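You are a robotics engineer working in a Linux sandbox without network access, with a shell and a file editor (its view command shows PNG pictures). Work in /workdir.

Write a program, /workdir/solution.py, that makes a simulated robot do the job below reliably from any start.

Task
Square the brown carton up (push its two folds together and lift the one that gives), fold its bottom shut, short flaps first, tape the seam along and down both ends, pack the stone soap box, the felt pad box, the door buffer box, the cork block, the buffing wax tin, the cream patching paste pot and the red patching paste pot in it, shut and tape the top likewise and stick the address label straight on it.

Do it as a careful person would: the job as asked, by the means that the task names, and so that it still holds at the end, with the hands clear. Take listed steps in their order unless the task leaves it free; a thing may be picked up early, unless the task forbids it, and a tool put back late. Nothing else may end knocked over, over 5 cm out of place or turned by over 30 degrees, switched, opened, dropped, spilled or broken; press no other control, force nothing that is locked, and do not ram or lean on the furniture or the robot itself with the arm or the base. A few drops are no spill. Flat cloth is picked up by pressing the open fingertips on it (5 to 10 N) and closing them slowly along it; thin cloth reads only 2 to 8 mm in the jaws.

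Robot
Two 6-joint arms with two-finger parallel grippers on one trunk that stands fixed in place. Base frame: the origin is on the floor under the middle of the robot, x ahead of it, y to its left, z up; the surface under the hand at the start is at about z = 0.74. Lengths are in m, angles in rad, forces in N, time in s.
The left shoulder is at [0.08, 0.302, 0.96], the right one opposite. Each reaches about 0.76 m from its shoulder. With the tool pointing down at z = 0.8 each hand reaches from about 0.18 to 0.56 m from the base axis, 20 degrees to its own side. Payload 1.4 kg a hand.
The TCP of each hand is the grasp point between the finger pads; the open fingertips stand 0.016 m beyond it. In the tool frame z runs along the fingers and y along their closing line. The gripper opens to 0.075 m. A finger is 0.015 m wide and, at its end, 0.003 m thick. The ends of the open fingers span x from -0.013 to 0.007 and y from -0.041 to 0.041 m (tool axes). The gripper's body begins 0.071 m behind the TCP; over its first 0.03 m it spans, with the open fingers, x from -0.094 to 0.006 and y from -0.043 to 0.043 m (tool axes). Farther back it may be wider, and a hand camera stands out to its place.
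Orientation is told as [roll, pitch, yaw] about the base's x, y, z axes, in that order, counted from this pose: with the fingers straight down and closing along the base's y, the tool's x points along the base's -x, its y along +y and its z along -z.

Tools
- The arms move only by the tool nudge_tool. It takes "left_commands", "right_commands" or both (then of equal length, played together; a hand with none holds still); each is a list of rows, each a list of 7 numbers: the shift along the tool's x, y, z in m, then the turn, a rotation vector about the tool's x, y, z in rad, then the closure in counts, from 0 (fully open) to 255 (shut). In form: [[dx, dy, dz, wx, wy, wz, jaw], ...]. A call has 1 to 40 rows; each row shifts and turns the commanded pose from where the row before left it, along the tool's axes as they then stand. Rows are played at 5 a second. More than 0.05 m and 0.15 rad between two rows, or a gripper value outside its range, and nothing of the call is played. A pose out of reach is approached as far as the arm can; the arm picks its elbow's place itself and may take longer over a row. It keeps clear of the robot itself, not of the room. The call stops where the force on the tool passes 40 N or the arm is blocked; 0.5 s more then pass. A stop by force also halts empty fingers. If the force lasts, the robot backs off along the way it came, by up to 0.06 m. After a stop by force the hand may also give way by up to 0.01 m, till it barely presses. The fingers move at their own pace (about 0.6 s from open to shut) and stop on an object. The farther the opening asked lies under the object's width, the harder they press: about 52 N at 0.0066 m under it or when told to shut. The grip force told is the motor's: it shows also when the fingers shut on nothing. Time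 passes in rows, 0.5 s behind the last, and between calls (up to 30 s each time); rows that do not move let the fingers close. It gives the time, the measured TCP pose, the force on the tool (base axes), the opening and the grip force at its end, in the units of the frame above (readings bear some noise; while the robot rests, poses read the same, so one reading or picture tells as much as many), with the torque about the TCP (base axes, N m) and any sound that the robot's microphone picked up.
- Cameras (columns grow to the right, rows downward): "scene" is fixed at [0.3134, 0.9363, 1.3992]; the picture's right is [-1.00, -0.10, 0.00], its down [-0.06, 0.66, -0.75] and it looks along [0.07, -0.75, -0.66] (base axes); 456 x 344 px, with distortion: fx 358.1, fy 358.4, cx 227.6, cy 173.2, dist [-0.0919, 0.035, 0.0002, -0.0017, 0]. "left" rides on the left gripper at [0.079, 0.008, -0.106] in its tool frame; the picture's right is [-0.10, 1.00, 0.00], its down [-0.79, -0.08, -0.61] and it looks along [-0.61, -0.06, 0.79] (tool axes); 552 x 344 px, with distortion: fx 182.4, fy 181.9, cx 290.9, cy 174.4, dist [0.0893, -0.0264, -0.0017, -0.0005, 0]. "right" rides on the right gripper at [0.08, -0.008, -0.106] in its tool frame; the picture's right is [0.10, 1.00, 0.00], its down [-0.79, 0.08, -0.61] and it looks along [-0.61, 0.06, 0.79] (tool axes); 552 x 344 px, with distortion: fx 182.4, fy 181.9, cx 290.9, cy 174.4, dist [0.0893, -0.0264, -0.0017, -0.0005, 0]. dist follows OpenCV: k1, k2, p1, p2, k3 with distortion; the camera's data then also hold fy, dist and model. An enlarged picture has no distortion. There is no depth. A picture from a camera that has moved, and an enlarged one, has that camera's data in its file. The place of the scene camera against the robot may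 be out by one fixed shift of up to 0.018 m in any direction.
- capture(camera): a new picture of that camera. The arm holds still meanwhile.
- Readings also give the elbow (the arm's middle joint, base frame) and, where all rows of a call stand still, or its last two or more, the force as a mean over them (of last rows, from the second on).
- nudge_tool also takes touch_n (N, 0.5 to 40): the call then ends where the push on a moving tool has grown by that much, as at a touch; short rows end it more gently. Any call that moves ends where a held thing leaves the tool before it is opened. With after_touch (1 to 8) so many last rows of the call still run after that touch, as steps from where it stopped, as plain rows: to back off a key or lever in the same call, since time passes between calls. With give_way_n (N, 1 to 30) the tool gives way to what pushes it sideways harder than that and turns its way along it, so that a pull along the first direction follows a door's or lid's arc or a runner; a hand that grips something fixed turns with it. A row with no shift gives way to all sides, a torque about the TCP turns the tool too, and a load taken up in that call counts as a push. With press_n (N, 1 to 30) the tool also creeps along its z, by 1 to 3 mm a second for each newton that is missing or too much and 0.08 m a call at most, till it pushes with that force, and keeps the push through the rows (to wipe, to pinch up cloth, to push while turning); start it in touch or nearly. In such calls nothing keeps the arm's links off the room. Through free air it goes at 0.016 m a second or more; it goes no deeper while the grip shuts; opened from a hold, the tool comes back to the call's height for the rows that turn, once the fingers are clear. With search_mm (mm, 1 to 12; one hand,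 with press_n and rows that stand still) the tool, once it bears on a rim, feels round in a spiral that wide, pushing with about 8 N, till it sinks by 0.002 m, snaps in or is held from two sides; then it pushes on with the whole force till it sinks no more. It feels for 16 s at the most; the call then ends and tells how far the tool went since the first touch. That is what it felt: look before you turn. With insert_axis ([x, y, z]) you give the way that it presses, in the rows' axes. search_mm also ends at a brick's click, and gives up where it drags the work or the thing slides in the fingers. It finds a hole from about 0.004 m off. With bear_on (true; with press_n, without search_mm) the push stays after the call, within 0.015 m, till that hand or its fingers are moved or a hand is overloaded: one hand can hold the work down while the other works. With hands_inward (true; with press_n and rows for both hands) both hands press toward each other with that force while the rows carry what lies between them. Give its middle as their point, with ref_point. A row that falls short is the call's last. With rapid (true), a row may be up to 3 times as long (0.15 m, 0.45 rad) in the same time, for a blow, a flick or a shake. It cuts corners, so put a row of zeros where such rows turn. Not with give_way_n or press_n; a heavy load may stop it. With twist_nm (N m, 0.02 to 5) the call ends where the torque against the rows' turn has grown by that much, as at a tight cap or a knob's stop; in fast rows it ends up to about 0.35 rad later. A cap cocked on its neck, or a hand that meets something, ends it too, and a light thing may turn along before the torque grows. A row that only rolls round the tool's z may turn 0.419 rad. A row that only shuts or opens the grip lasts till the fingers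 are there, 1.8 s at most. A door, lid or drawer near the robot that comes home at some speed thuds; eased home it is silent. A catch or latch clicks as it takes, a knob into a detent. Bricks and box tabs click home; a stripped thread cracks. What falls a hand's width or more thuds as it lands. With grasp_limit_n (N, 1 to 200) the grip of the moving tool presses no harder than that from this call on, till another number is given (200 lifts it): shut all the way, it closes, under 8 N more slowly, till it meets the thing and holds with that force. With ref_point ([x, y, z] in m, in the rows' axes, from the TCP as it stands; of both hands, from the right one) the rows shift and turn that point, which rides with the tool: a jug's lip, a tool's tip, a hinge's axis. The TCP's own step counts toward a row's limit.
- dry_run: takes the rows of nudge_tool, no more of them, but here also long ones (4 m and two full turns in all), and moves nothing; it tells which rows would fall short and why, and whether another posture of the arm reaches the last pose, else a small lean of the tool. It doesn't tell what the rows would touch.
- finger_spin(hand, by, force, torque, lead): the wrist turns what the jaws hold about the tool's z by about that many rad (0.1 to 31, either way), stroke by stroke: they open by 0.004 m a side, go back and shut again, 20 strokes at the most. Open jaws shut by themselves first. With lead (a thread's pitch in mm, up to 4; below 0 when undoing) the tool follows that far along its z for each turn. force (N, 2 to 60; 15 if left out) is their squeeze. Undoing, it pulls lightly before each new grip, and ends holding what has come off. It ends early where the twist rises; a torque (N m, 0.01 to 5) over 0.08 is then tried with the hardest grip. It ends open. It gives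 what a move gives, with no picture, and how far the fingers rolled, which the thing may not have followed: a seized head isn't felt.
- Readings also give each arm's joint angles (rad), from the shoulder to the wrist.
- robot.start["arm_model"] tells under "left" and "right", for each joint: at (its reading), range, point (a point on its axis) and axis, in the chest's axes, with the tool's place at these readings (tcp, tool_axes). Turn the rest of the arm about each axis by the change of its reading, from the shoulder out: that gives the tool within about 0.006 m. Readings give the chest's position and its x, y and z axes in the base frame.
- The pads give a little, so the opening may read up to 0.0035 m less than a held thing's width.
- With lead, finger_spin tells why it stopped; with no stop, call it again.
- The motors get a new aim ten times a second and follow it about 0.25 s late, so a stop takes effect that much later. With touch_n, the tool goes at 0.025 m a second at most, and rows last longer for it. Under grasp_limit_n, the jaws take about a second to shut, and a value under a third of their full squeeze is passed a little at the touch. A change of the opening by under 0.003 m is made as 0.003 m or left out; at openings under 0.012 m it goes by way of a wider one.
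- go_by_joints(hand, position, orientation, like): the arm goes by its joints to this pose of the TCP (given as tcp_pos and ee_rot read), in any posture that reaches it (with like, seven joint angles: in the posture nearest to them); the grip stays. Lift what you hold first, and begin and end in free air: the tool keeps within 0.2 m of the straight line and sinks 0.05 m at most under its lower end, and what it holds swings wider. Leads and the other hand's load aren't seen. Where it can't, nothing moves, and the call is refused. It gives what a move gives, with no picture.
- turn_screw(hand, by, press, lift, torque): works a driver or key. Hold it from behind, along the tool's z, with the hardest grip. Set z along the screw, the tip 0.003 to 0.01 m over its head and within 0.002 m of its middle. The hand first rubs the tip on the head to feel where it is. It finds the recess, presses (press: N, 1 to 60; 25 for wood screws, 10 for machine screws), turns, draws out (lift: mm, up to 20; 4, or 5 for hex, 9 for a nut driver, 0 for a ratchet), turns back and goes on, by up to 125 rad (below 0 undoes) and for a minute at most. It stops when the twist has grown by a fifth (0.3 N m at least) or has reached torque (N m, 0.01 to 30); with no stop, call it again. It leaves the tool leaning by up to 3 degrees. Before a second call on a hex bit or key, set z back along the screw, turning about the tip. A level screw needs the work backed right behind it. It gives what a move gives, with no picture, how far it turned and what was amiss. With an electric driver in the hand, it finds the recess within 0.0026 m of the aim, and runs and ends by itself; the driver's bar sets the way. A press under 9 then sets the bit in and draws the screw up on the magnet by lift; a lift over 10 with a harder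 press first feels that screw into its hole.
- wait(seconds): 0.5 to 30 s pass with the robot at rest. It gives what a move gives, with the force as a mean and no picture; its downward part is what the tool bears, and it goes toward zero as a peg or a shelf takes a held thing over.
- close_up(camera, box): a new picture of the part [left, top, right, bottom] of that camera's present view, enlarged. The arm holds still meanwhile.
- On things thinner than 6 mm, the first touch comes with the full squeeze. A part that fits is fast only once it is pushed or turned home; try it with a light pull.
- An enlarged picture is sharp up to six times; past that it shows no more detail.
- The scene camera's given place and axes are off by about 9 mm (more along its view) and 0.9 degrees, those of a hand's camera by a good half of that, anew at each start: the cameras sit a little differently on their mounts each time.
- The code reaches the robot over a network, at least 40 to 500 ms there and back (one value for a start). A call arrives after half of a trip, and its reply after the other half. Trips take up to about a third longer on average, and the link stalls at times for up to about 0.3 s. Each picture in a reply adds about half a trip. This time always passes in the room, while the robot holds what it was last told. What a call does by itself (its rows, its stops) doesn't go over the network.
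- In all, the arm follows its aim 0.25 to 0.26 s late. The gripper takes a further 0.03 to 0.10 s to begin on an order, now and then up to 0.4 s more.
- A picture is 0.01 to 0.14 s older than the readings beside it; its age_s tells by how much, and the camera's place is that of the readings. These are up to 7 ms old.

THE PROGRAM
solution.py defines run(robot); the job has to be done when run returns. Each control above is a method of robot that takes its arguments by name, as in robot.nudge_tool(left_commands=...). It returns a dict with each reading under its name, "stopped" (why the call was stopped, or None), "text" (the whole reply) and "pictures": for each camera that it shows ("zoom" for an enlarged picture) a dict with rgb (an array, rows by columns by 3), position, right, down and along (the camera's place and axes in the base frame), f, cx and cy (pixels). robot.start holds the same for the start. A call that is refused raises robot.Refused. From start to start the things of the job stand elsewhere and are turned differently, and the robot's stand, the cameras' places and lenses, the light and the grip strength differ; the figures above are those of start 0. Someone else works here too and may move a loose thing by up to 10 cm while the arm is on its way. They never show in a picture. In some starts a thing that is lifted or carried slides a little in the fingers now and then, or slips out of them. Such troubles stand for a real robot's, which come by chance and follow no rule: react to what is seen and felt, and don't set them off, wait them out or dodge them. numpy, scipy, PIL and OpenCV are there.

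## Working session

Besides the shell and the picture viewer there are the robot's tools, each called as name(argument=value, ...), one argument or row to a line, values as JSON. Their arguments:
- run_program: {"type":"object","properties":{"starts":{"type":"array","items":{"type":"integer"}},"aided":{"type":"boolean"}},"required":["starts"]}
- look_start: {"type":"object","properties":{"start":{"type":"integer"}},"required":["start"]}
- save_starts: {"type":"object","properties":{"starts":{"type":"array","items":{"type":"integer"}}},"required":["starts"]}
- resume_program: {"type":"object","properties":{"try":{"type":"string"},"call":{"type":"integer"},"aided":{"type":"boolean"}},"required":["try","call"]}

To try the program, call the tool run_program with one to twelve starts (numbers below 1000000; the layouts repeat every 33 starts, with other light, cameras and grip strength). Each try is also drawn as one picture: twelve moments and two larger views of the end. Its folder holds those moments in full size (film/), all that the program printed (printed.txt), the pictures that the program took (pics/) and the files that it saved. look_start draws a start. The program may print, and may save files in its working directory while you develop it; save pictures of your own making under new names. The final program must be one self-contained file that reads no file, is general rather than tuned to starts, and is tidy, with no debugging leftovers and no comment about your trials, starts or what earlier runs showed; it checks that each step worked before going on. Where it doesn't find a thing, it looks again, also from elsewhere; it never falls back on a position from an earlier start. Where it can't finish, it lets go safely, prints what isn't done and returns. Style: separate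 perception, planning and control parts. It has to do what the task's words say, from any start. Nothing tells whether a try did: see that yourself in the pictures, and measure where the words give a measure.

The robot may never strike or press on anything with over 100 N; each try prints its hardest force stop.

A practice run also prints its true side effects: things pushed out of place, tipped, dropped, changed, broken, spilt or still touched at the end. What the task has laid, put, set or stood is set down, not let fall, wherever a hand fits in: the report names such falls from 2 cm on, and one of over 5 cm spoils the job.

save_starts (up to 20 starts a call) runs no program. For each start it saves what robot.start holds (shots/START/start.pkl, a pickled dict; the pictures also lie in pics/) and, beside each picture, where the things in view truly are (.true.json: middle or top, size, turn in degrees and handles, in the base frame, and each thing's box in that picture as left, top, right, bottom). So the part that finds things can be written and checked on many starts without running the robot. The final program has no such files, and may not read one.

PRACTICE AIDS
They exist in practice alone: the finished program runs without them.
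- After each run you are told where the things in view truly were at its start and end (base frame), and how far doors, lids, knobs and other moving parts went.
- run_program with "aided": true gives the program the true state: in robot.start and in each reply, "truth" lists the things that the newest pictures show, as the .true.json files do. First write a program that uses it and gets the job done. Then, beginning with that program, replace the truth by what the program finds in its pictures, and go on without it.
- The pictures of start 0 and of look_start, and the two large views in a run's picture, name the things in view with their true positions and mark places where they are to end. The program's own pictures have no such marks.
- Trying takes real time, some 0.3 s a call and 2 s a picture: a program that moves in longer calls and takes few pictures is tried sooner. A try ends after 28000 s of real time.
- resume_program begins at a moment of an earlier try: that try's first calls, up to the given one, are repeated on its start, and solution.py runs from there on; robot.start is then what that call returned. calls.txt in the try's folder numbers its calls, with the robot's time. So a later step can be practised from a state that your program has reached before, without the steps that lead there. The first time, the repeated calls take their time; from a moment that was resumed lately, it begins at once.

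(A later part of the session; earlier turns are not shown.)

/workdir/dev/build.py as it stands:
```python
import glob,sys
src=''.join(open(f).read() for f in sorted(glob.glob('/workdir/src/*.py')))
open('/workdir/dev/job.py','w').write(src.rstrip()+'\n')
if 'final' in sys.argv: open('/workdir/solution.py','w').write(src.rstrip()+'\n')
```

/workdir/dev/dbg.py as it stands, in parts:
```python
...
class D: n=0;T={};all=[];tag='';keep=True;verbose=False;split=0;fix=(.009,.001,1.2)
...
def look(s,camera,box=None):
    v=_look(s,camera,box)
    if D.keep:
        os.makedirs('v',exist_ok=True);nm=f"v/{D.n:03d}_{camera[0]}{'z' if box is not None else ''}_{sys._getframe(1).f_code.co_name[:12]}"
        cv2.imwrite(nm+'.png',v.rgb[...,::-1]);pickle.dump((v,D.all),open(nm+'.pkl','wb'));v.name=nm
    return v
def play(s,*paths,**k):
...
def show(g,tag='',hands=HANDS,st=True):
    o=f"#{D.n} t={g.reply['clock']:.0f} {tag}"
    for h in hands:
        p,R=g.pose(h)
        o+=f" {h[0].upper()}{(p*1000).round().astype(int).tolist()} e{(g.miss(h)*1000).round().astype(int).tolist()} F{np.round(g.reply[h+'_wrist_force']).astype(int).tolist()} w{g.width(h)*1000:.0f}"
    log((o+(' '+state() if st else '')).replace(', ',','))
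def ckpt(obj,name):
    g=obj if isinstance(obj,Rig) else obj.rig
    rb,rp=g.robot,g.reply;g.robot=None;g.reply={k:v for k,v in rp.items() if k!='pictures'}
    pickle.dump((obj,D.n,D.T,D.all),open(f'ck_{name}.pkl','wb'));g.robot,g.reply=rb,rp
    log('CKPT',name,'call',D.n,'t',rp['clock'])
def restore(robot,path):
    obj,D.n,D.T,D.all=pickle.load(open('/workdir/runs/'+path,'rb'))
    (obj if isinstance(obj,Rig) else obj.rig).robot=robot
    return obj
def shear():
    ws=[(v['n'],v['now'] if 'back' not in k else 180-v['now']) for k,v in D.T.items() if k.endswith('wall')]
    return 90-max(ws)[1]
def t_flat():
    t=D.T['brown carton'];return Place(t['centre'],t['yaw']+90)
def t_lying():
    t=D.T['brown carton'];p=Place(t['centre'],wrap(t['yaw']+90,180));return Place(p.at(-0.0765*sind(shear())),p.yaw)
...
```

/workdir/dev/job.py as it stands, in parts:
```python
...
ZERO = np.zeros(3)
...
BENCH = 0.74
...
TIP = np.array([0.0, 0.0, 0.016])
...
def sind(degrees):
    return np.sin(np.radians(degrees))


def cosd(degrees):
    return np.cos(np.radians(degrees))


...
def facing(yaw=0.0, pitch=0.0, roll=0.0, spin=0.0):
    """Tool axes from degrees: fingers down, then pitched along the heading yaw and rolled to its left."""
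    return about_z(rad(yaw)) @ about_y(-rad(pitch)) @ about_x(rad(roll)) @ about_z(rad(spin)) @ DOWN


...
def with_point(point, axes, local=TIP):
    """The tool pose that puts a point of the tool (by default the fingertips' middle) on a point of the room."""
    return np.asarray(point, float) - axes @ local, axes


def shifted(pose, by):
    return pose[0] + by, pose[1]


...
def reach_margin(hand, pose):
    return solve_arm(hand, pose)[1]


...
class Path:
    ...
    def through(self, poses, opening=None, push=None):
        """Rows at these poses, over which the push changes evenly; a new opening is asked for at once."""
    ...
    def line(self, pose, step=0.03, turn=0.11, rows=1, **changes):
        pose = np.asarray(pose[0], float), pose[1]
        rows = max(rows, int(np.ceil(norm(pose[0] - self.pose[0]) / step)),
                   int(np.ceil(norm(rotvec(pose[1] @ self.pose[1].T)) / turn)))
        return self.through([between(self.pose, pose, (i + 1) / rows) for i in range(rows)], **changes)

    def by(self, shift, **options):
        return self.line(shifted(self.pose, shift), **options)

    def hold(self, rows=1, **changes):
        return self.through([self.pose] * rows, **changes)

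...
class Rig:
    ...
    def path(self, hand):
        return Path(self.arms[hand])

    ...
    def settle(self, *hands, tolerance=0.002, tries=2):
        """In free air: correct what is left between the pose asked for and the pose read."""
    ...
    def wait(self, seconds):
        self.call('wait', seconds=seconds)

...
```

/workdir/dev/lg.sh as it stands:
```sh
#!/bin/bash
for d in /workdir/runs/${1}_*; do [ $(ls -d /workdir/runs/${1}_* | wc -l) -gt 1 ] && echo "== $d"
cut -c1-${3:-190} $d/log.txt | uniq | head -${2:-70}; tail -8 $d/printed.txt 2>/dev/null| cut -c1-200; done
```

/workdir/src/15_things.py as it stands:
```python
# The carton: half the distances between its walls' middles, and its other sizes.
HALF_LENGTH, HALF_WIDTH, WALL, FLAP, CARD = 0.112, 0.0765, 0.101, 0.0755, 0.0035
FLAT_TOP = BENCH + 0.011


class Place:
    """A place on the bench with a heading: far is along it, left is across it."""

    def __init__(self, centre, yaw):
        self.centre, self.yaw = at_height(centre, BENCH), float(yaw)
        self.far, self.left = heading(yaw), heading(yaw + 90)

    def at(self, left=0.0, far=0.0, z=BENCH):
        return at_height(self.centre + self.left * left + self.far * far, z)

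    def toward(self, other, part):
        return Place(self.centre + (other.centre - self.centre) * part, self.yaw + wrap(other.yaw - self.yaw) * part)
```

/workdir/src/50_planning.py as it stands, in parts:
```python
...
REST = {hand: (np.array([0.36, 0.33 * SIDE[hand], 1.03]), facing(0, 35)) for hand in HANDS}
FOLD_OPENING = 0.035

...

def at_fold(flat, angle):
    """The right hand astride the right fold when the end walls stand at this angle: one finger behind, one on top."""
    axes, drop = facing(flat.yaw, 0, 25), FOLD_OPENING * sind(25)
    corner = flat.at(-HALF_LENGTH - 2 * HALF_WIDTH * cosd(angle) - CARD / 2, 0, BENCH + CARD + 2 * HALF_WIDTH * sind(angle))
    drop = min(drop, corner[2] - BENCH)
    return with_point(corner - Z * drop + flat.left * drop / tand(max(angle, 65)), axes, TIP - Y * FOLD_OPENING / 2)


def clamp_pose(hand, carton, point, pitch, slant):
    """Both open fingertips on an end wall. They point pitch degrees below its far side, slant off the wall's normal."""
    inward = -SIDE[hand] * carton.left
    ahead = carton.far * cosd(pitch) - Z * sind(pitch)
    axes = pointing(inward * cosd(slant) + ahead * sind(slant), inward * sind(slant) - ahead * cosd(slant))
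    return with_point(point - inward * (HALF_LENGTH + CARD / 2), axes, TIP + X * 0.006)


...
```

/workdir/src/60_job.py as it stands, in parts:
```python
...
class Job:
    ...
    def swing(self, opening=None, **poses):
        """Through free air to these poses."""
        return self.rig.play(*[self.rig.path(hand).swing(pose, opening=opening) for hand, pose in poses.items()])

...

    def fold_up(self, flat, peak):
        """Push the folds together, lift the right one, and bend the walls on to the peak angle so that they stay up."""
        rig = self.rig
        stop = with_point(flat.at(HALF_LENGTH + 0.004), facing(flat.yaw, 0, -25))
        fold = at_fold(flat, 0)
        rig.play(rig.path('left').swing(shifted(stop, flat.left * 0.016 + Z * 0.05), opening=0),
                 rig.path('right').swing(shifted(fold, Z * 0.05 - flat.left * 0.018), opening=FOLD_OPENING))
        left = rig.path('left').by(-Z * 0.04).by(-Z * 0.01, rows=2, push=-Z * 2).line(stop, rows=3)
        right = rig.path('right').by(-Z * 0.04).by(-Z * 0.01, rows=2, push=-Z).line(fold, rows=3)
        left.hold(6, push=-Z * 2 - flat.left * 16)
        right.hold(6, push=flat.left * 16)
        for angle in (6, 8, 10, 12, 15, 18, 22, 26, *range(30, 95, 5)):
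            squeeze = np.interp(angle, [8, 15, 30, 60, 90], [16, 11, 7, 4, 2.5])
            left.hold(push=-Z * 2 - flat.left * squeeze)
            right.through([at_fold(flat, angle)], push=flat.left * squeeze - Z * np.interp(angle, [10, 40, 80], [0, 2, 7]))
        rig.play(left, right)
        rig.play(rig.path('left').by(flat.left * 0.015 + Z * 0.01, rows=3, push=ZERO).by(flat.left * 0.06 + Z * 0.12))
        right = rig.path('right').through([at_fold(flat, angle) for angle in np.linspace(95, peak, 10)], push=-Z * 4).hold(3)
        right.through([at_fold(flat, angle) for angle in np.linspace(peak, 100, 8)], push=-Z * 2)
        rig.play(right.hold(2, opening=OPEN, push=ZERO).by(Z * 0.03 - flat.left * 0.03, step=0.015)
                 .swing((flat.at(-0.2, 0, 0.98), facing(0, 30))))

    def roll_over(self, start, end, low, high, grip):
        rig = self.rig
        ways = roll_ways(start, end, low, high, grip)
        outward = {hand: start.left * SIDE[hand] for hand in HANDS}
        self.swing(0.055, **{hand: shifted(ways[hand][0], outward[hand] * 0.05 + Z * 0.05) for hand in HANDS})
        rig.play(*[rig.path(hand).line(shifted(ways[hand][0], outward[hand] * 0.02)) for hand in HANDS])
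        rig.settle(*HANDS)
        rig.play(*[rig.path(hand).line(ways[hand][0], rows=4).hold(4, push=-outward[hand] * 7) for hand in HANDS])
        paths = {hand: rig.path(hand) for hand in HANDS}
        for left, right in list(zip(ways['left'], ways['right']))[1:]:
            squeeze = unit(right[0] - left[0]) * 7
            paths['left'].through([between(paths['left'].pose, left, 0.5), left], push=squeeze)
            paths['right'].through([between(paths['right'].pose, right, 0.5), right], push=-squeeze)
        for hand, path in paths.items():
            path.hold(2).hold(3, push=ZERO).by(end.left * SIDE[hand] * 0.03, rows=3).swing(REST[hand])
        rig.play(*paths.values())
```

```bash
cd /workdir; python3 - <<'E'
p='src/60_job.py';s=open(p).read()
a=s.index("    def fold_up");b=s.index("    def roll_over")
s=s[:a]+'''    def fold_up(self, flat, peak, rise=0.0):
        """Push the folds together, lift the right one, and bend the walls on to the peak angle so that they stay up."""
        rig = self.rig
        stop = with_point(flat.at(FLAT_LEFT, 0, BENCH + 0.003), facing(flat.yaw, 0, -35), TIP - Y * 0.003)
        at_fold = fold_way(flat, rise)
        rig.play(rig.path('left').swing(shifted(stop, flat.left * 0.014 + Z * 0.05), opening=0).by(-Z * 0.05, rows=4),
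                 rig.path('right').swing(shifted(at_fold(2), Z * 0.05 - flat.left * 0.014), opening=FOLD_OPENING)
                 .by(-Z * 0.05, rows=4))
        rig.settle('right', tolerance=0.001)
        left = rig.path('left').hold(push=-Z * 2).line(stop, rows=3).hold(2, push=-Z * 2 - flat.left * 8)
        right = rig.path('right').hold().line(at_fold(2), rows=3).hold(2, push=flat.left * 6)
        for angle in (2, 2, 2, 4, 6, 8, 10, 12, 14, 16, 19, 22, 26, *range(30, 95, 5)):
            squeeze = min(np.interp(angle, [8, 14, 30, 60, 90], [26, 16, 8, 4, 2.5]), right.push @ flat.left + 7)
            left.hold(push=-Z * 2 - flat.left * squeeze)
            right.through([at_fold(angle)], push=flat.left * squeeze - Z * np.interp(angle, [10, 40, 80], [0, 2, 6]))
        rig.play(left, right)
        rig.play(rig.path('left').by(flat.left * 0.015 + Z * 0.01, rows=3, push=ZERO).by(flat.left * 0.06 + Z * 0.12))
        right = rig.path('right').through([at_fold(angle) for angle in np.linspace(95, peak, 10)], push=-Z * 4).hold(3)
        right.through([at_fold(angle) for angle in np.linspace(peak, 100, 8)], push=-Z * 2)
        rig.play(right.hold(2, push=ZERO).by(Z * 0.03 - flat.left * 0.02, step=0.012)
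                 .swing((flat.at(-0.2, 0, 0.98), facing(0, 30))))

'''+s[b:]
open(p,'w').write(s)
p='src/50_planning.py';s=open(p).read()
a=s.index("def at_fold");b=s.index("def clamp_pose")
s=s[:a]+'''def fold_way(flat, rise):
    """The right hand's pose for each angle of the end walls: one fingertip at the right fold, one over the top."""
    def pose(angle, pitch):
        fold = flat.at(-FLAT_LEFT - END_WALL * cosd(angle), 0, BENCH + CARD + END_WALL * sind(angle) + rise)
        axes = facing(flat.yaw, np.interp(angle, [30, 100], [0, pitch]), np.interp(angle, [20, 70], [28, 14]))
        return with_point(fold - Z * np.interp(angle, [2, 30], [0, 0.002]), axes, TIP - Y * FOLD_OPENING / 2)

    pitches = (0, 10, 20, 30, 40)
    margins = [min(reach_margin('right', pose(angle, pitch)) for angle in (60, 90, 120, 145)) for pitch in pitches]
    pitch = pitches[int(np.argmax(np.minimum(margins, 0.2)))]
    return lambda angle: pose(angle, pitch)


'''+s[b:]
s=s.replace("FOLD_OPENING = 0.035","FOLD_OPENING = 0.022");open(p,'w').write(s)
p='src/15_things.py';s=open(p).read()
s=s.replace("FLAT_TOP = BENCH + 0.011","END_WALL = 0.15\nFLAT_LEFT, FLAT_RIGHT, FLAT_TOP = 0.11, -0.26, BENCH + 0.011     # the flat carton, from the middle of its lower long wall");open(p,'w').write(s)
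E
python3 dev/build.py
cat > solution.py <<'E'
import sys; sys.path.insert(0,'/workdir/dev')
from dbg import *
def run(robot):
    j=restore(robot,'036_start9/ck_drag.pkl');g=j.rig
    D.verbose=True;D.split=7
    j.fold_up(t_flat(),135);g.look('scene');g.wait(3);show(g);ckpt(j,'sq');D.split=12
    if abs(shear())>20: return
    j.roll_over(t_lying(),Place([.46,0.0],0),(-.126,-.0783),(.126,.0783),(0,0.03));g.look('scene');show(g);ckpt(j,'t1')
E
```

```text
(no output)
```

resume_program(
  try="runs/036_start9",
  call=49,
  aided=true,
)

```text
start 9: the program ran to its end; ended at 116 s after 27 calls; force stops 0; side effects: none; picture: runs/038_start9/film.png
truly, at the start (base frame, m): brown carton middle [0.498, -0.03, 0.742], turned -98.0 degrees; stone soap box middle [0.429, 0.272, 0.754], turned -140.0 degrees; brown carton inside top [0.454, -0.024, 0.818], turned -98.0 degrees; felt pad box middle [0.559, 0.254, 0.756], turned 136.0 degrees; door buffer box middle [0.51, 0.42, 0.752], turned 135.0 degrees; cork block middle [0.682, 0.232, 0.753], turned 36.0 degrees; buffing wax tin middle [0.374, 0.162, 0.755], turned 38.0 degrees; patching paste pot middle [0.417, 0.404, 0.76], turned 57.0 degrees; patching paste pot middle [0.702, 0.341, 0.76], turned -101.0 degrees; address label middle [0.611, -0.557, 0.815], turned -79.0 degrees; brown carton front bottom flap middle [0.41, -0.018, 0.742], turned to 0.0 degrees (shut 90.0, open 0.0); brown carton back bottom flap middle [0.389, -0.166, 0.751], turned to 0.0 degrees (shut 90.0, open 0.0); brown carton left bottom flap middle [0.419, 0.016, 0.748], turned to 0.0 degrees (shut 90.0, open 0.0); brown carton back wall middle [0.477, -0.179, 0.751], turned to 178.0 degrees (shut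 90.0, open 0.0); brown carton left wall middle [0.503, 0.005, 0.748], turned to 2.0 degrees (shut 90.0, open 0.0); brown carton right wall middle [0.472, -0.214, 0.744], turned to 2.0 degrees (shut 90.0, open 0.0)
truly, at the end (base frame, m): brown carton middle [0.425, 0.035, 0.742], turned -84.0 degrees; stone soap box middle [0.429, 0.272, 0.754], turned -140.0 degrees; brown carton inside top [0.381, 0.03, 0.818], turned -84.0 degrees; felt pad box middle [0.559, 0.254, 0.756], turned 136.0 degrees; door buffer box middle [0.51, 0.42, 0.752], turned 135.0 degrees; cork block middle [0.682, 0.232, 0.753], turned 36.0 degrees; buffing wax tin middle [0.374, 0.189, 0.755], turned 35.0 degrees; patching paste pot middle [0.417, 0.404, 0.76], turned 57.0 degrees; patching paste pot middle [0.702, 0.341, 0.76], turned -101.0 degrees; address label middle [0.611, -0.557, 0.815], turned -79.0 degrees; brown carton right bottom flap middle [0.356, -0.123, 0.807], turned to -0.0 degrees (shut 90.0, open 0.0); brown carton left wall middle [0.417, 0.108, 0.809], turned to 58.9 degrees (shut 90.0, open 0.0); brown carton left bottom flap middle [0.333, 0.098, 0.809], turned to 1.1 degrees (shut 90.0, open 0.0); red tape gun middle [0.504, -0.369, 0.769], turned 7.0 degrees; brown carton back bottom flap middle [0.345, -0.051, 0.874], turned to 0.1 degrees (shut 90.0, open 0.0); brown carton right wall middle [0.441, -0.114, 0.807], turned to 58.9 degrees (shut 90.0, open 0.0)
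truly, parts that move: brown carton front bottom flap turns from 90 (shut) to 0 (open) degrees: 0 at the start, 0 to 0 on the way, 0 at the end; brown carton back bottom flap turns from 90 (shut) to 0 (open) degrees: 0 at the start, 0 to 0.1 on the way, 0.1 at the end; brown carton left bottom flap turns from 90 (shut) to 0 (open) degrees: 0 at the start, 0 to 1.1 on the way, 1.1 at the end; brown carton back wall turns from 90 (shut) to 0 (open) degrees: 178 at the start, 45 to 178 on the way, 121.1 at the end; brown carton left wall turns from 90 (shut) to 0 (open) degrees: 2 at the start, 2 to 135 on the way, 58.9 at the end; brown carton right wall turns from 90 (shut) to 0 (open) degrees: 2 at the start, 2 to 90 on the way, 58.9 at the end; brown carton right bottom flap turns from 90 (shut) to 0 (open) degrees: -0 at the start, -0 to -0 on the way, -0 at the end; brown carton back top flap turns from 90 (shut) to 0 (open) degrees: 0 at the start, 0 to 1.6 on the way, 1.6 at the end
```

```bash
cd /workdir; dev/lg.sh 038
```

```text
#50 t=63 fold_up L[471,175,756] e[2,4,1] F[0,0,2] w0 R[471,-240,769] e[-1,-4,1] F[-4,1,3] w22 W=2.0 |[470,36,742] y-90 t0
#51 t=64 settle R[472,-236,768] e[1,0,0] F[-8,0,2] w22 W=2.0 |[470,36,742] y-90 t0
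#52 t=66  .7 L[466,151,755] e[-4,-7,0] F[0,11,4] w0 R[470,-214,768] e[-1,8,0] F[1,-12,-1] w23 W=2.0 |[469,38,742] y-89 t0
#53 t=68  .14 L[465,149,755] e[-5,-8,1] F[-4,17,4] w0 R[470,-210,793] e[-2,9,0] F[0,-17,-2] w23 W=11.4 |[469,38,742] y-90 t0
#54 t=71  .21 L[467,152,754] e[-3,-5,0] F[2,6,4] w0 R[471,-190,845] e[0,4,-2] F[8,-6,3] w22 W=33.4 |[470,38,742] y-89 t0
#55 t=73  .28 L[467,154,754] e[-3,-4,-1] F[0,3,3] w0 R[468,-125,896] e[0,-6,-4] F[0,-5,2] w22 W=65.7 |[469,37,742] y-89 t0
#56 t=74 fold_up L[467,154,754] e[-3,-3,-1] F[1,2,3] w0 R[464,-64,912] e[-1,3,3] F[4,-1,7] w22 W=90.3 |[469,37,743] y-89 t1
#57 t=77  .7 L[468,223,858] e[-2,3,-3] F[0,0,-2] w0 W=89.8 |[469,37,742] y-89 t0
#58 t=78 fold_up L[469,236,881] e[-1,3,-3] F[1,0,-3] w0 W=89.9 |[469,37,742] y-89 t0
#59 t=80  .7 R[463,18,888] e[-1,7,2] F[-4,-3,5] w22 W=123.5 |[469,36,742] y-89 t0
#60 t=82  .14 R[468,39,869] e[4,1,5] F[-8,-7,4] w22 W=135.0 |[469,33,742] y-89 t0
#61 t=84  .21 R[463,-36,904] e[-2,6,-2] F[5,4,4] w22 W=108.2 |[470,21,742] y-88 t0
#62 t=86  .28 R[469,-94,950] e[2,2,-1] F[7,3,1] w22 W=81.3 |[470,22,742] y-89 t0
#63 t=88 fold_up R[476,-163,984] e[6,2,4] F[5,2,2] w22 W=81.0 |[470,22,742] y-89 t0
#65 t=91  L[469,239,882] e[-1,7,-2] F[1,1,-3] w0 R[475,-163,982] e[4,1,2] F[4,2,2] w22 W=81.0 |[470,22,742] y-89 t0
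CKPT sq call 65 t 91.4
#66 t=95 swing L[461,191,896] e[-1,1,-4] F[1,2,2] w55 R[468,-170,896] e[-1,0,-4] F[-4,0,2] w55 W=81.0 |[470,22,742] y-89 t0
#67 t=96 roll_over L[464,159,848] e[1,-1,-2] F[-2,1,2] w55 R[467,-139,847] e[-3,2,-3] F[-2,-1,3] w55 W=81.0 |[470,22,742] y-89 t0
#68 t=97 settle L[462,159,848] e[-1,-1,-2] F[2,1,-6] w55 R[469,-141,848] e[0,0,-2] F[0,1,-3] w55 W=81.0 |[470,22,742] y-89 t0
#69 t=98 settle L[461,159,848] e[-2,-1,-2] F[2,0,-5] w55 R[467,-141,847] e[-2,0,-3] F[2,0,-5] w55 W=81.0 |[470,22,742] y-89 t0
#70 t=100 roll_over L[459,138,850] e[-4,-2,1] F[1,7,1] w55 R[465,-116,851] e[-4,5,1] F[1,-6,2] w55 W=90.0 |[470,12,742] y-89 t0
#71 t=104  .12 L[472,119,934] e[-9,-17,8] F[-4,0,0] w55 R[475,-109,930] e[-9,16,5] F[-4,0,1] w55 W=75.5 |[441,49,742] y-88 t0
#72 t=107  .24 L[485,115,915] e[-6,-17,12] F[-9,0,0] w55 R[486,-111,912] e[-6,19,9] F[-8,1,0] w55 W=75.5 |[441,49,742] y-88 t0
#73 t=110  .36 L[494,160,877] e[3,-1,6] F[-9,-3,2] w55 R[492,-159,874] e[1,1,4] F[-9,3,2] w55 W=58.9 |[433,45,742] y-83 t0
#74 t=113  .48 L[407,269,974] e[0,0,1] F[6,1,3] w55 R[407,-269,974] e[1,1,1] F[5,0,2] w55 W=58.9 |[433,45,742] y-83 t0
#75 t=116 roll_over L[359,330,1035] e[-1,0,5] F[2,2,2] w55 R[358,-329,1033] e[-2,1,3] F[3,-1,4] w55 W=58.9 |[433,45,742] y-83 t0
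#76 t=116  L[359,330,1035] e[-1,0,5] F[2,2,2] w55 R[358,-329,1033] e[-2,1,3] F[3,-1,4] w55 W=58.9 |[433,45,742] y-83 t0
CKPT t1 call 76 t 115.5
```

```bash
cd /workdir; ls; ls src dev; wc -l src/*; cat solution.py
```

```text
dev
pics
runs
shots
solution.py
src
start0
tmp
dev:
__pycache__
build.py
cal2.py
cal3.py
cal4.py
cal5.py
cal6.py
calib_fit.py
calib_study.py
calposes.pkl
cam0.py
ctl0.py
ctl1.py
dbg.py
gen_cal.py
gen_cal2.py
job.py
kin.py
kp_fit.py
lay.py
layouts.py
lg.sh
mos.py
ov.py
s_roll.py
search_gun.py
servo_fit.py
t1.py
t2.py
t3.py
t4.py
t5.py
t6.py
t7.py

src:
00_head.py
10_geometry.py
15_things.py
20_control.py
30_calibration.py
40_eyes.py
50_planning.py
60_job.py
   16 src/00_head.py
  186 src/10_geometry.py
   20 src/15_things.py
  254 src/20_control.py
  197 src/30_calibration.py
    5 src/40_eyes.py
   85 src/50_planning.py
   78 src/60_job.py
  841 total
import sys; sys.path.insert(0,'/workdir/dev')
from dbg import *
def run(robot):
    j=restore(robot,'036_start9/ck_drag.pkl');g=j.rig
    D.verbose=True;D.split=7
    j.fold_up(t_flat(),135);g.look('scene');g.wait(3);show(g);ckpt(j,'sq');D.split=12
    if abs(shear())>20: return
    j.roll_over(t_lying(),Place([.46,0.0],0),(-.126,-.0783),(.126,.0783),(0,0.03));g.look('scene');show(g);ckpt(j,'t1')
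```

```bash
cd /workdir; cat src/00_head.py src/10_geometry.py src/15_things.py src/20_control.py
```

```text
"""Square a flat carton up, shut and tape its bottom, pack it, shut and tape its top and label it.

The file has five parts:
  geometry    small helpers, the arm's kinematics and the sizes of the things
  control     moving the two soft arms to true poses, and taking pictures
  perception  calibrating the arms on the bench's grain and finding the things in pictures
  planning    hand poses for each step and free places on the bench
  the job     the steps in their order, each checked before the next
"""
import itertools

import cv2
import numpy as np
from scipy.spatial.distance import cdist
from scipy.spatial.transform import Rotation

# ======================================================================================================================
# Geometry
# ======================================================================================================================

X, Y, Z = np.eye(3)
ZERO = np.zeros(3)
HANDS = ('left', 'right')
SIDE = {'left': 1.0, 'right': -1.0}
BENCH = 0.74

# The arm: joint ranges, link lengths, and the TCP as seen from the wrist's centre (tool axes).
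LIMITS = np.array([[-2.583, 3.019], [-1.535, 2.059], [0.035, 3.054], [-1.535, 1.535], [0.035, 3.106], [-2.059, 2.059]])
UPPER, FORE, FORE_RISE, WRIST = 0.264, float(np.hypot(0.245, 0.06)), float(np.arctan2(0.06, 0.245)), 0.074
HAND = np.array([0.044, 0.0, 0.1663])
TIP = np.array([0.0, 0.0, 0.016])
OPEN = 0.075
DOWN = np.diag([-1.0, 1.0, -1.0])


def rad(degrees):
    return np.radians(degrees)


def sind(degrees):
    return np.sin(np.radians(degrees))


def cosd(degrees):
    return np.cos(np.radians(degrees))


def tand(degrees):
    return np.tan(np.radians(degrees))


def wrap(degrees, period=360.0):
    return (degrees + period / 2) % period - period / 2


def norm(v):
    return float(np.linalg.norm(v))


def unit(v):
    v = np.asarray(v, float)
    return v / np.linalg.norm(v)


def cross(a, b):
    return np.array([a[1] * b[2] - a[2] * b[1], a[2] * b[0] - a[0] * b[2], a[0] * b[1] - a[1] * b[0]])


def about_x(angle):
    c, s = np.cos(angle), np.sin(angle)
    return np.array([[1, 0, 0], [0, c, -s], [0, s, c]])


def about_y(angle):
    c, s = np.cos(angle), np.sin(angle)
    return np.array([[c, 0, s], [0, 1, 0], [-s, 0, c]])


def about_z(angle):
    c, s = np.cos(angle), np.sin(angle)
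    return np.array([[c, -s, 0], [s, c, 0], [0, 0, 1]])


def turned(vector):
    return Rotation.from_rotvec(vector).as_matrix()


def rotvec(matrix):
    return Rotation.from_matrix(matrix).as_rotvec()


def heading(degrees):
    return np.array([cosd(degrees), sind(degrees), 0.0])


def bearing(v):
    return float(np.degrees(np.arctan2(v[1], v[0])))


def at_height(point, z):
    return np.array([point[0], point[1], z])


def facing(yaw=0.0, pitch=0.0, roll=0.0, spin=0.0):
    """Tool axes from degrees: fingers down, then pitched along the heading yaw and rolled to its left."""
    return about_z(rad(yaw)) @ about_y(-rad(pitch)) @ about_x(rad(roll)) @ about_z(rad(spin)) @ DOWN


def pointing(along, camera_side):
    """Tool axes with the fingers along one direction and the camera as near to another as can be."""
    z = unit(along)
    x = unit(camera_side - z * (z @ camera_side))
    return np.column_stack([x, cross(z, x), z])


def with_point(point, axes, local=TIP):
    """The tool pose that puts a point of the tool (by default the fingertips' middle) on a point of the room."""
    return np.asarray(point, float) - axes @ local, axes


def shifted(pose, by):
    return pose[0] + by, pose[1]


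def between(a, b, part):
    return a[0] + (b[0] - a[0]) * part, turned(rotvec(b[1] @ a[1].T) * part) @ a[1]


def shoulder_of(hand):
    return np.array([0.06, 0.3 * SIDE[hand], 0.96])


def chain(hand, q):
    """The pivots and axes of the six joints, and the tool pose."""
    s = SIDE[hand]
    base = about_z(-s * q[0])
    shoulder = shoulder_of(hand) + base[:, 0] * 0.02
    elbow = shoulder + (base @ about_y(q[1]))[:, 2] * UPPER
    wrist = elbow + base @ about_y(q[1] + q[2] - np.pi / 2) @ [0.245, 0, 0.06]
    pitched = base @ about_y(q[1] + q[2] + q[3] - np.pi / 2)
    centre = wrist + pitched[:, 0] * WRIST
    swung = pitched @ about_z(s * (q[4] - np.pi / 2))
    axes = swung @ about_x(-s * q[5]) @ np.array([[0, 0, 1.0], [0, 1, 0], [-1, 0, 0]])
    pivots = np.array([shoulder_of(hand), shoulder, elbow, wrist, centre, centre])
    joint_axes = np.array([-s * Z, base[:, 1], base[:, 1], base[:, 1], s * pitched[:, 2], -s * swung[:, 0]])
    return pivots, joint_axes, (centre + axes @ HAND, axes)


def solve_arm(hand, pose):
    """Elbow-up joint angles for a tool pose, and their least margin to a limit (below zero: out of reach)."""
    s = SIDE[hand]
    centre = pose[0] - pose[1] @ HAND - shoulder_of(hand)
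    yaw = np.arctan2(centre[1], centre[0])
    local = about_z(-yaw) @ pose[1]
    swing = np.arcsin(np.clip(local[1, 2], -1, 1))
    pitch = np.arctan2(-local[2, 2], local[0, 2])
    if pitch < -np.pi / 2:
        pitch += 2 * np.pi
    rest = (about_y(pitch) @ about_z(swing)).T @ local
    out = np.hypot(centre[0], centre[1]) - 0.02 - WRIST * np.cos(pitch)
    up = centre[2] + WRIST * np.sin(pitch)
    slack = UPPER + FORE - np.hypot(out, up)
    span = np.clip(np.hypot(out, up), 0.03, UPPER + FORE - 1e-6)
    lift = np.arctan2(out, up) - np.arccos((UPPER ** 2 + span ** 2 - FORE ** 2) / (2 * UPPER * span))
    bend = np.pi - np.arccos((UPPER ** 2 + FORE ** 2 - span ** 2) / (2 * UPPER * FORE)) + FORE_RISE
    q = np.array([-s * yaw, lift, bend, pitch - lift - bend + np.pi / 2, np.pi / 2 + s * swing,
                  -s * np.arctan2(rest[2, 1], rest[1, 1])])
    return q, float(min(np.min(q - LIMITS[:, 0]), np.min(LIMITS[:, 1] - q), slack * 10))


def reach_margin(hand, pose):
    return solve_arm(hand, pose)[1]


def joint_torques(hand, q, loads=()):
    """The moment about each joint of the arm's own weight, and that of forces [(force, tool point)] it exerts."""
    pivots, joint_axes, (tcp, axes) = chain(hand, q)
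    masses = [(1, 1.47, (pivots[1] + pivots[2]) / 2), (2, 0.98, (pivots[2] + pivots[3]) / 2),
              (3, 0.47, (pivots[3] + pivots[4]) / 2), (4, 0.4, pivots[4] + axes[:, 2] * 0.02),
              (5, 0.7, pivots[4] + axes @ [0.01, 0, 0.09])]
    weight = np.zeros(6)
    for j in range(1, 6):
        lever = sum(mass * (middle - pivots[j]) for link, mass, middle in masses if link >= j)
        weight[j] = 9.81 * (lever[0] * joint_axes[j][1] - lever[1] * joint_axes[j][0])
    exerted = np.zeros(6)
    for force, point in loads:
        exerted += np.cross(joint_axes, tcp + axes @ point - pivots) @ force
    return weight, exerted


def hand_hull(opening=OPEN):
    """Points round the fingers, the gripper's body and the camera (tool axes)."""
    half = opening / 2
    points = []
    for s in (-1, 1):
        points += [[0, s * (half + 0.003), 0.016], [-0.04, s * (half + 0.012), -0.02], [0.006, s * (half + 0.012), -0.02],
                   [0.006, s * (half + 0.028), -0.055], [-0.089, s * (half + 0.028), -0.059],
                   [0.006, s * 0.043, -0.089], [-0.094, s * 0.043, -0.089], [-0.115, s * 0.03, -0.12],
                   [0.075, s * 0.02, -0.109], [0.101, s * 0.02, -0.115], [0.101, s * 0.02, -0.139]]
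    return np.array(points)


# The carton: half the distances between its walls' middles, and its other sizes.
HALF_LENGTH, HALF_WIDTH, WALL, FLAP, CARD = 0.112, 0.0765, 0.101, 0.0755, 0.0035
END_WALL = 0.15
FLAT_LEFT, FLAT_RIGHT, FLAT_TOP = 0.11, -0.26, BENCH + 0.011     # the flat carton, from the middle of its lower long wall


class Place:
    """A place on the bench with a heading: far is along it, left is across it."""

    def __init__(self, centre, yaw):
        self.centre, self.yaw = at_height(centre, BENCH), float(yaw)
        self.far, self.left = heading(yaw), heading(yaw + 90)

    def at(self, left=0.0, far=0.0, z=BENCH):
        return at_height(self.centre + self.left * left + self.far * far, z)

    def toward(self, other, part):
        return Place(self.centre + (other.centre - self.centre) * part, self.yaw + wrap(other.yaw - self.yaw) * part)


# ======================================================================================================================
# Control
# ======================================================================================================================

FRICTION_LAG = rad([0.25, 0.8, 0.75, 0.6, 0.62, 0.55])      # how far each motor trails its aim
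MOTOR_STIFFNESS = np.array([80, 80, 80, 10, 10, 10.0])      # N m / rad
FULL_GRIP = 200


class Trouble(Exception):
    """A step that didn't work and couldn't be put right."""


class View:
    """One picture with its camera's lens and place."""

    def __init__(self, picture, camera):
        self.camera = camera
        self.rgb = np.ascontiguousarray(picture['rgb'])
        self.position = np.array(picture['position'], float)
        u, _, v = np.linalg.svd(np.array([picture['right'], picture['down'], picture['along']], float).T)
        self.axes = u @ v
        self.lens = np.array([[picture['f'], 0, picture['cx']], [0, picture.get('fy', picture['f']), picture['cy']],
                              [0, 0, 1.0]])
        self.distortion = np.array(picture.get('dist', np.zeros(5)), float)
        self.joints = self.loads = self.opening = self.tool = None

    def pixels(self, local):
        depth = np.maximum(local[..., 2], 1e-4)
        x, y = local[..., 0] / depth, local[..., 1] / depth
        r2 = np.minimum(x * x + y * y, 3.6)
        k1, k2, p1, p2, k3 = self.distortion
        gain = 1 + r2 * (k1 + r2 * (k2 + r2 * k3))
        u = x * gain + 2 * p1 * x * y + p2 * (r2 + 2 * x * x)
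        v = y * gain + p1 * (r2 + 2 * y * y) + 2 * p2 * x * y
        return np.stack([self.lens[0, 0] * u + self.lens[0, 2], self.lens[1, 1] * v + self.lens[1, 2]], -1)

    def project(self, points):
        return self.pixels((np.asarray(points, float) - self.position) @ self.axes)

    def local_rays(self, pixels):
        pixels = np.asarray(pixels, float).reshape(-1, 1, 2)
        flat = cv2.undistortPointsIter(pixels, self.lens, self.distortion, None, None, (3, 30, 1e-8)).reshape(-1, 2)
        return np.column_stack([flat, np.ones(len(flat))])

    def on_level(self, pixels, z):
        rays = self.local_rays(pixels) @ self.axes.T
        return self.position + rays * ((z - self.position[2]) / rays[:, 2])[:, None]

    def sample(self, points, image=None, smooth=cv2.INTER_LINEAR):
        """The picture (or an image of its size) at a 2-D array of points of the room; zero outside the view."""
        pixels = self.project(points).astype(np.float32)
        pixels[(points - self.position) @ self.axes[:, 2] < 0.01] = -10
        return cv2.remap(self.rgb if image is None else image, pixels[..., 0], pixels[..., 1], smooth)


class Arm:
    """One arm: how its readings differ from the truth, and what it was last told."""

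    def __init__(self, hand, start):
        self.hand = hand
        self.offset = np.zeros(6)
        self.give = rad([0.0, 0.02, 0.17, 0.08, 0.0, 0.12])
        self.play = np.zeros(6)
        self.aim = self.read_pose(start)
        camera = View(start['pictures'][hand], hand)
        self.mount = self.aim[1].T @ (camera.position - self.aim[0]), self.aim[1].T @ camera.axes
        self.goal = self.aim
        self.lag, self.trim = np.zeros(6), np.zeros(6)
        self.opening = OPEN
        self.push, self.push_point = ZERO, TIP
        self.carried = []

    def read_pose(self, reply):
        axes = Rotation.from_euler('xyz', reply[self.hand + '_ee_rot']).as_matrix() @ DOWN
        return np.array(reply[self.hand + '_tcp_pos'], float), axes

    def read_joints(self, reply):
        return (solve_arm(self.hand, self.read_pose(reply))[0] + np.delete(reply[self.hand + '_joint angles'], 2)) / 2

    def loads(self):
        return [(self.push, self.push_point)] + self.carried

    def bending(self, q, loads):
        """True joint angles less the read ones, and the torque that the loads ask of the motors."""
        weight, exerted = joint_torques(self.hand, q, loads)
        moment = weight - exerted
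        return self.offset + self.give * moment + self.play * np.tanh(moment / 0.05), exerted

    def true_pose(self, q, loads):
        return chain(self.hand, q + self.bending(q, loads)[0])[2]

    def place_camera(self, view):
        view.tool = position, axes = self.true_pose(view.joints, view.loads)
        view.position, view.axes = position + axes @ self.mount[0], axes @ self.mount[1]

    def row_to(self, pose):
        """The nudge_tool row that brings the tool to a true pose, allowing for sag, friction and the loads."""
        q = solve_arm(self.hand, pose)[0]
        self.lag = np.clip(self.lag + (q - solve_arm(self.hand, self.goal)[0]) / 0.003, -1, 1)
        bending, exerted = self.bending(q, self.loads())
        aim = q - bending + self.lag * FRICTION_LAG + self.trim + exerted / MOTOR_STIFFNESS
        position, axes = chain(self.hand, np.clip(aim, LIMITS[:, 0] + 0.015, LIMITS[:, 1] - 0.015))[2]
        shift, turn = self.aim[1].T @ (position - self.aim[0]), rotvec(self.aim[1].T @ axes)
        part = min(1.0, 0.0495 / (norm(shift) + 1e-9), 0.149 / (norm(turn) + 1e-9))
        shift, turn = shift * part, turn * part
        self.aim = self.aim[0] + self.aim[1] @ shift, self.aim[1] @ turned(turn)
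        self.goal = pose
        return [*map(float, shift), *map(float, turn), int(np.clip(round(255 * (1 - self.opening / OPEN)), 0, 255))]


class Path:
    """A way for one hand, row by row; each row is (pose, opening, push)."""

    def __init__(self, arm):
        self.hand = arm.hand
        self.pose, self.opening, self.push = arm.goal, arm.opening, arm.push
        self.rows = []

    def through(self, poses, opening=None, push=None):
        """Rows at these poses, over which the push changes evenly; a new opening is asked for at once."""
        first = self.push
        self.opening = self.opening if opening is None else opening
        self.push = first if push is None else np.asarray(push, float)
        for i, pose in enumerate(poses):
            self.rows.append((pose, self.opening, first + (self.push - first) * (i + 1) / len(poses)))
        self.pose = poses[-1]
        return self

    def line(self, pose, step=0.03, turn=0.11, rows=1, **changes):
        pose = np.asarray(pose[0], float), pose[1]
        rows = max(rows, int(np.ceil(norm(pose[0] - self.pose[0]) / step)),
                   int(np.ceil(norm(rotvec(pose[1] @ self.pose[1].T)) / turn)))
        return self.through([between(self.pose, pose, (i + 1) / rows) for i in range(rows)], **changes)

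    def by(self, shift, **options):
        return self.line(shifted(self.pose, shift), **options)

    def hold(self, rows=1, **changes):
        return self.through([self.pose] * rows, **changes)

    def swing(self, pose, step=0.04, turn=0.135, **changes):
        """Through free air: the TCP goes straight while the wrist turns the way that its joints allow."""
        pose = np.asarray(pose[0], float), pose[1]
        first, last = solve_arm(self.hand, self.pose)[0], solve_arm(self.hand, pose)[0]

        def at(part):
            by_joints = chain(self.hand, first + (last - first) * part)[2]
            straight = self.pose[0] + (pose[0] - self.pose[0]) * part
            for blend in (1.0, 0.66, 0.33):
                found = by_joints[0] + (straight - by_joints[0]) * blend, by_joints[1]
                if reach_margin(self.hand, found) > 0.04:
                    return found
            return by_joints

        marks = [self.pose] + [at(part) for part in np.linspace(0, 1, 25)[1:-1]] + [pose]
        cost = np.cumsum([0] + [max(norm(b[0] - a[0]) / step, norm(rotvec(b[1] @ a[1].T)) / turn, 1e-6)
                                for a, b in zip(marks, marks[1:])])
        rows = int(np.ceil(cost[-1]))
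        places = np.interp(np.arange(1, rows + 1) / rows * cost[-1], cost, np.arange(len(marks)))
        lower = np.minimum(places.astype(int), len(marks) - 2)
        return self.through([between(marks[i], marks[i + 1], place - i) for i, place in zip(lower, places)], **changes)


class Rig:
    """The robot, spoken to in true poses."""

    def __init__(self, robot):
        self.robot = robot
        self.reply = robot.start
        self.arms = {hand: Arm(hand, robot.start) for hand in HANDS}
        self.lenses = {camera: View(picture, camera) for camera, picture in robot.start['pictures'].items()}
        self.stop = None

    def call(self, tool, **arguments):
        reply = getattr(self.robot, tool)(**arguments)
        if 'left_tcp_pos' in reply:
            self.reply = reply
        return reply

    def pose(self, hand):
        arm = self.arms[hand]
        return arm.true_pose(arm.read_joints(self.reply), arm.loads())

    def miss(self, hand):
        """Where the fingertips are, less where they are meant to be."""
        now, goal = self.pose(hand), self.arms[hand].goal
        return now[0] + now[1] @ TIP - goal[0] - goal[1] @ TIP

    def width(self, hand):
        return self.reply[hand + '_gripper_width']

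    def path(self, hand):
        return Path(self.arms[hand])

    def play(self, *paths, **options):
        """Play the paths together. Returns False where they were cut short, with the reason in self.stop."""
        self.stop = None
        length = max(len(path.rows) for path in paths) + 1
        calls = int(np.ceil(length / 40))
        for rows in np.array_split(np.arange(length), calls):
            commands = {}
            for path in paths:
                arm = self.arms[path.hand]
                commands[path.hand + '_commands'] = out = []
                for i in rows:
                    pose, arm.opening, arm.push = path.rows[min(i, len(path.rows) - 1)]
                    out.append(arm.row_to(pose))
            reply = self.call('nudge_tool', **commands, **options)
            short = [text for key, text in reply.items() if 'out of reach' in key]
            if reply['stopped'] or short:
                self.stop = reply['stopped'] or 'out of reach: ' + str(short[0])
                for path in paths:
                    self.start_afresh(path.hand)
                return False
        return True

    def start_afresh(self, hand):
        """After a call that was cut short, the robot's aim is where the hand stands."""
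        arm = self.arms[hand]
        arm.aim, arm.push = arm.read_pose(self.reply), ZERO
        arm.lag, arm.trim = np.zeros(6), np.zeros(6)
        arm.goal = self.pose(hand)

    def settle(self, *hands, tolerance=0.002, tries=2):
        """In free air: correct what is left between the pose asked for and the pose read."""
        for _ in range(tries):
            off = [hand for hand in hands if norm(self.miss(hand)) > tolerance]
            if not off:
                return
            for hand in off:
                arm = self.arms[hand]
                error = solve_arm(hand, arm.goal)[0] - solve_arm(hand, self.pose(hand))[0]
                large = np.abs(error) > 0.002
                arm.trim = arm.trim + np.where(large & (np.sign(error) * arm.lag > 0.9), 0.8 * error, 0)
                arm.lag = np.where(large, np.sign(error), arm.lag)
            self.play(*[self.path(hand).hold() for hand in off])

    def wait(self, seconds):
        self.call('wait', seconds=seconds)

    def look(self, camera, box=None):
        """A new picture, or an enlarged part [left, top, right, bottom] of the camera's view."""
        if box is None:
            view = View(self.call('capture', camera=camera)['pictures'][camera], camera)
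        else:
            view = View(self.call('close_up', camera=camera, box=[int(v) for v in box])['pictures']['zoom'], camera)
        if camera in HANDS:
            arm = self.arms[camera]
            view.joints, view.loads, view.opening = arm.read_joints(self.reply), arm.loads(), self.width(camera)
            arm.place_camera(view)
        return view
```

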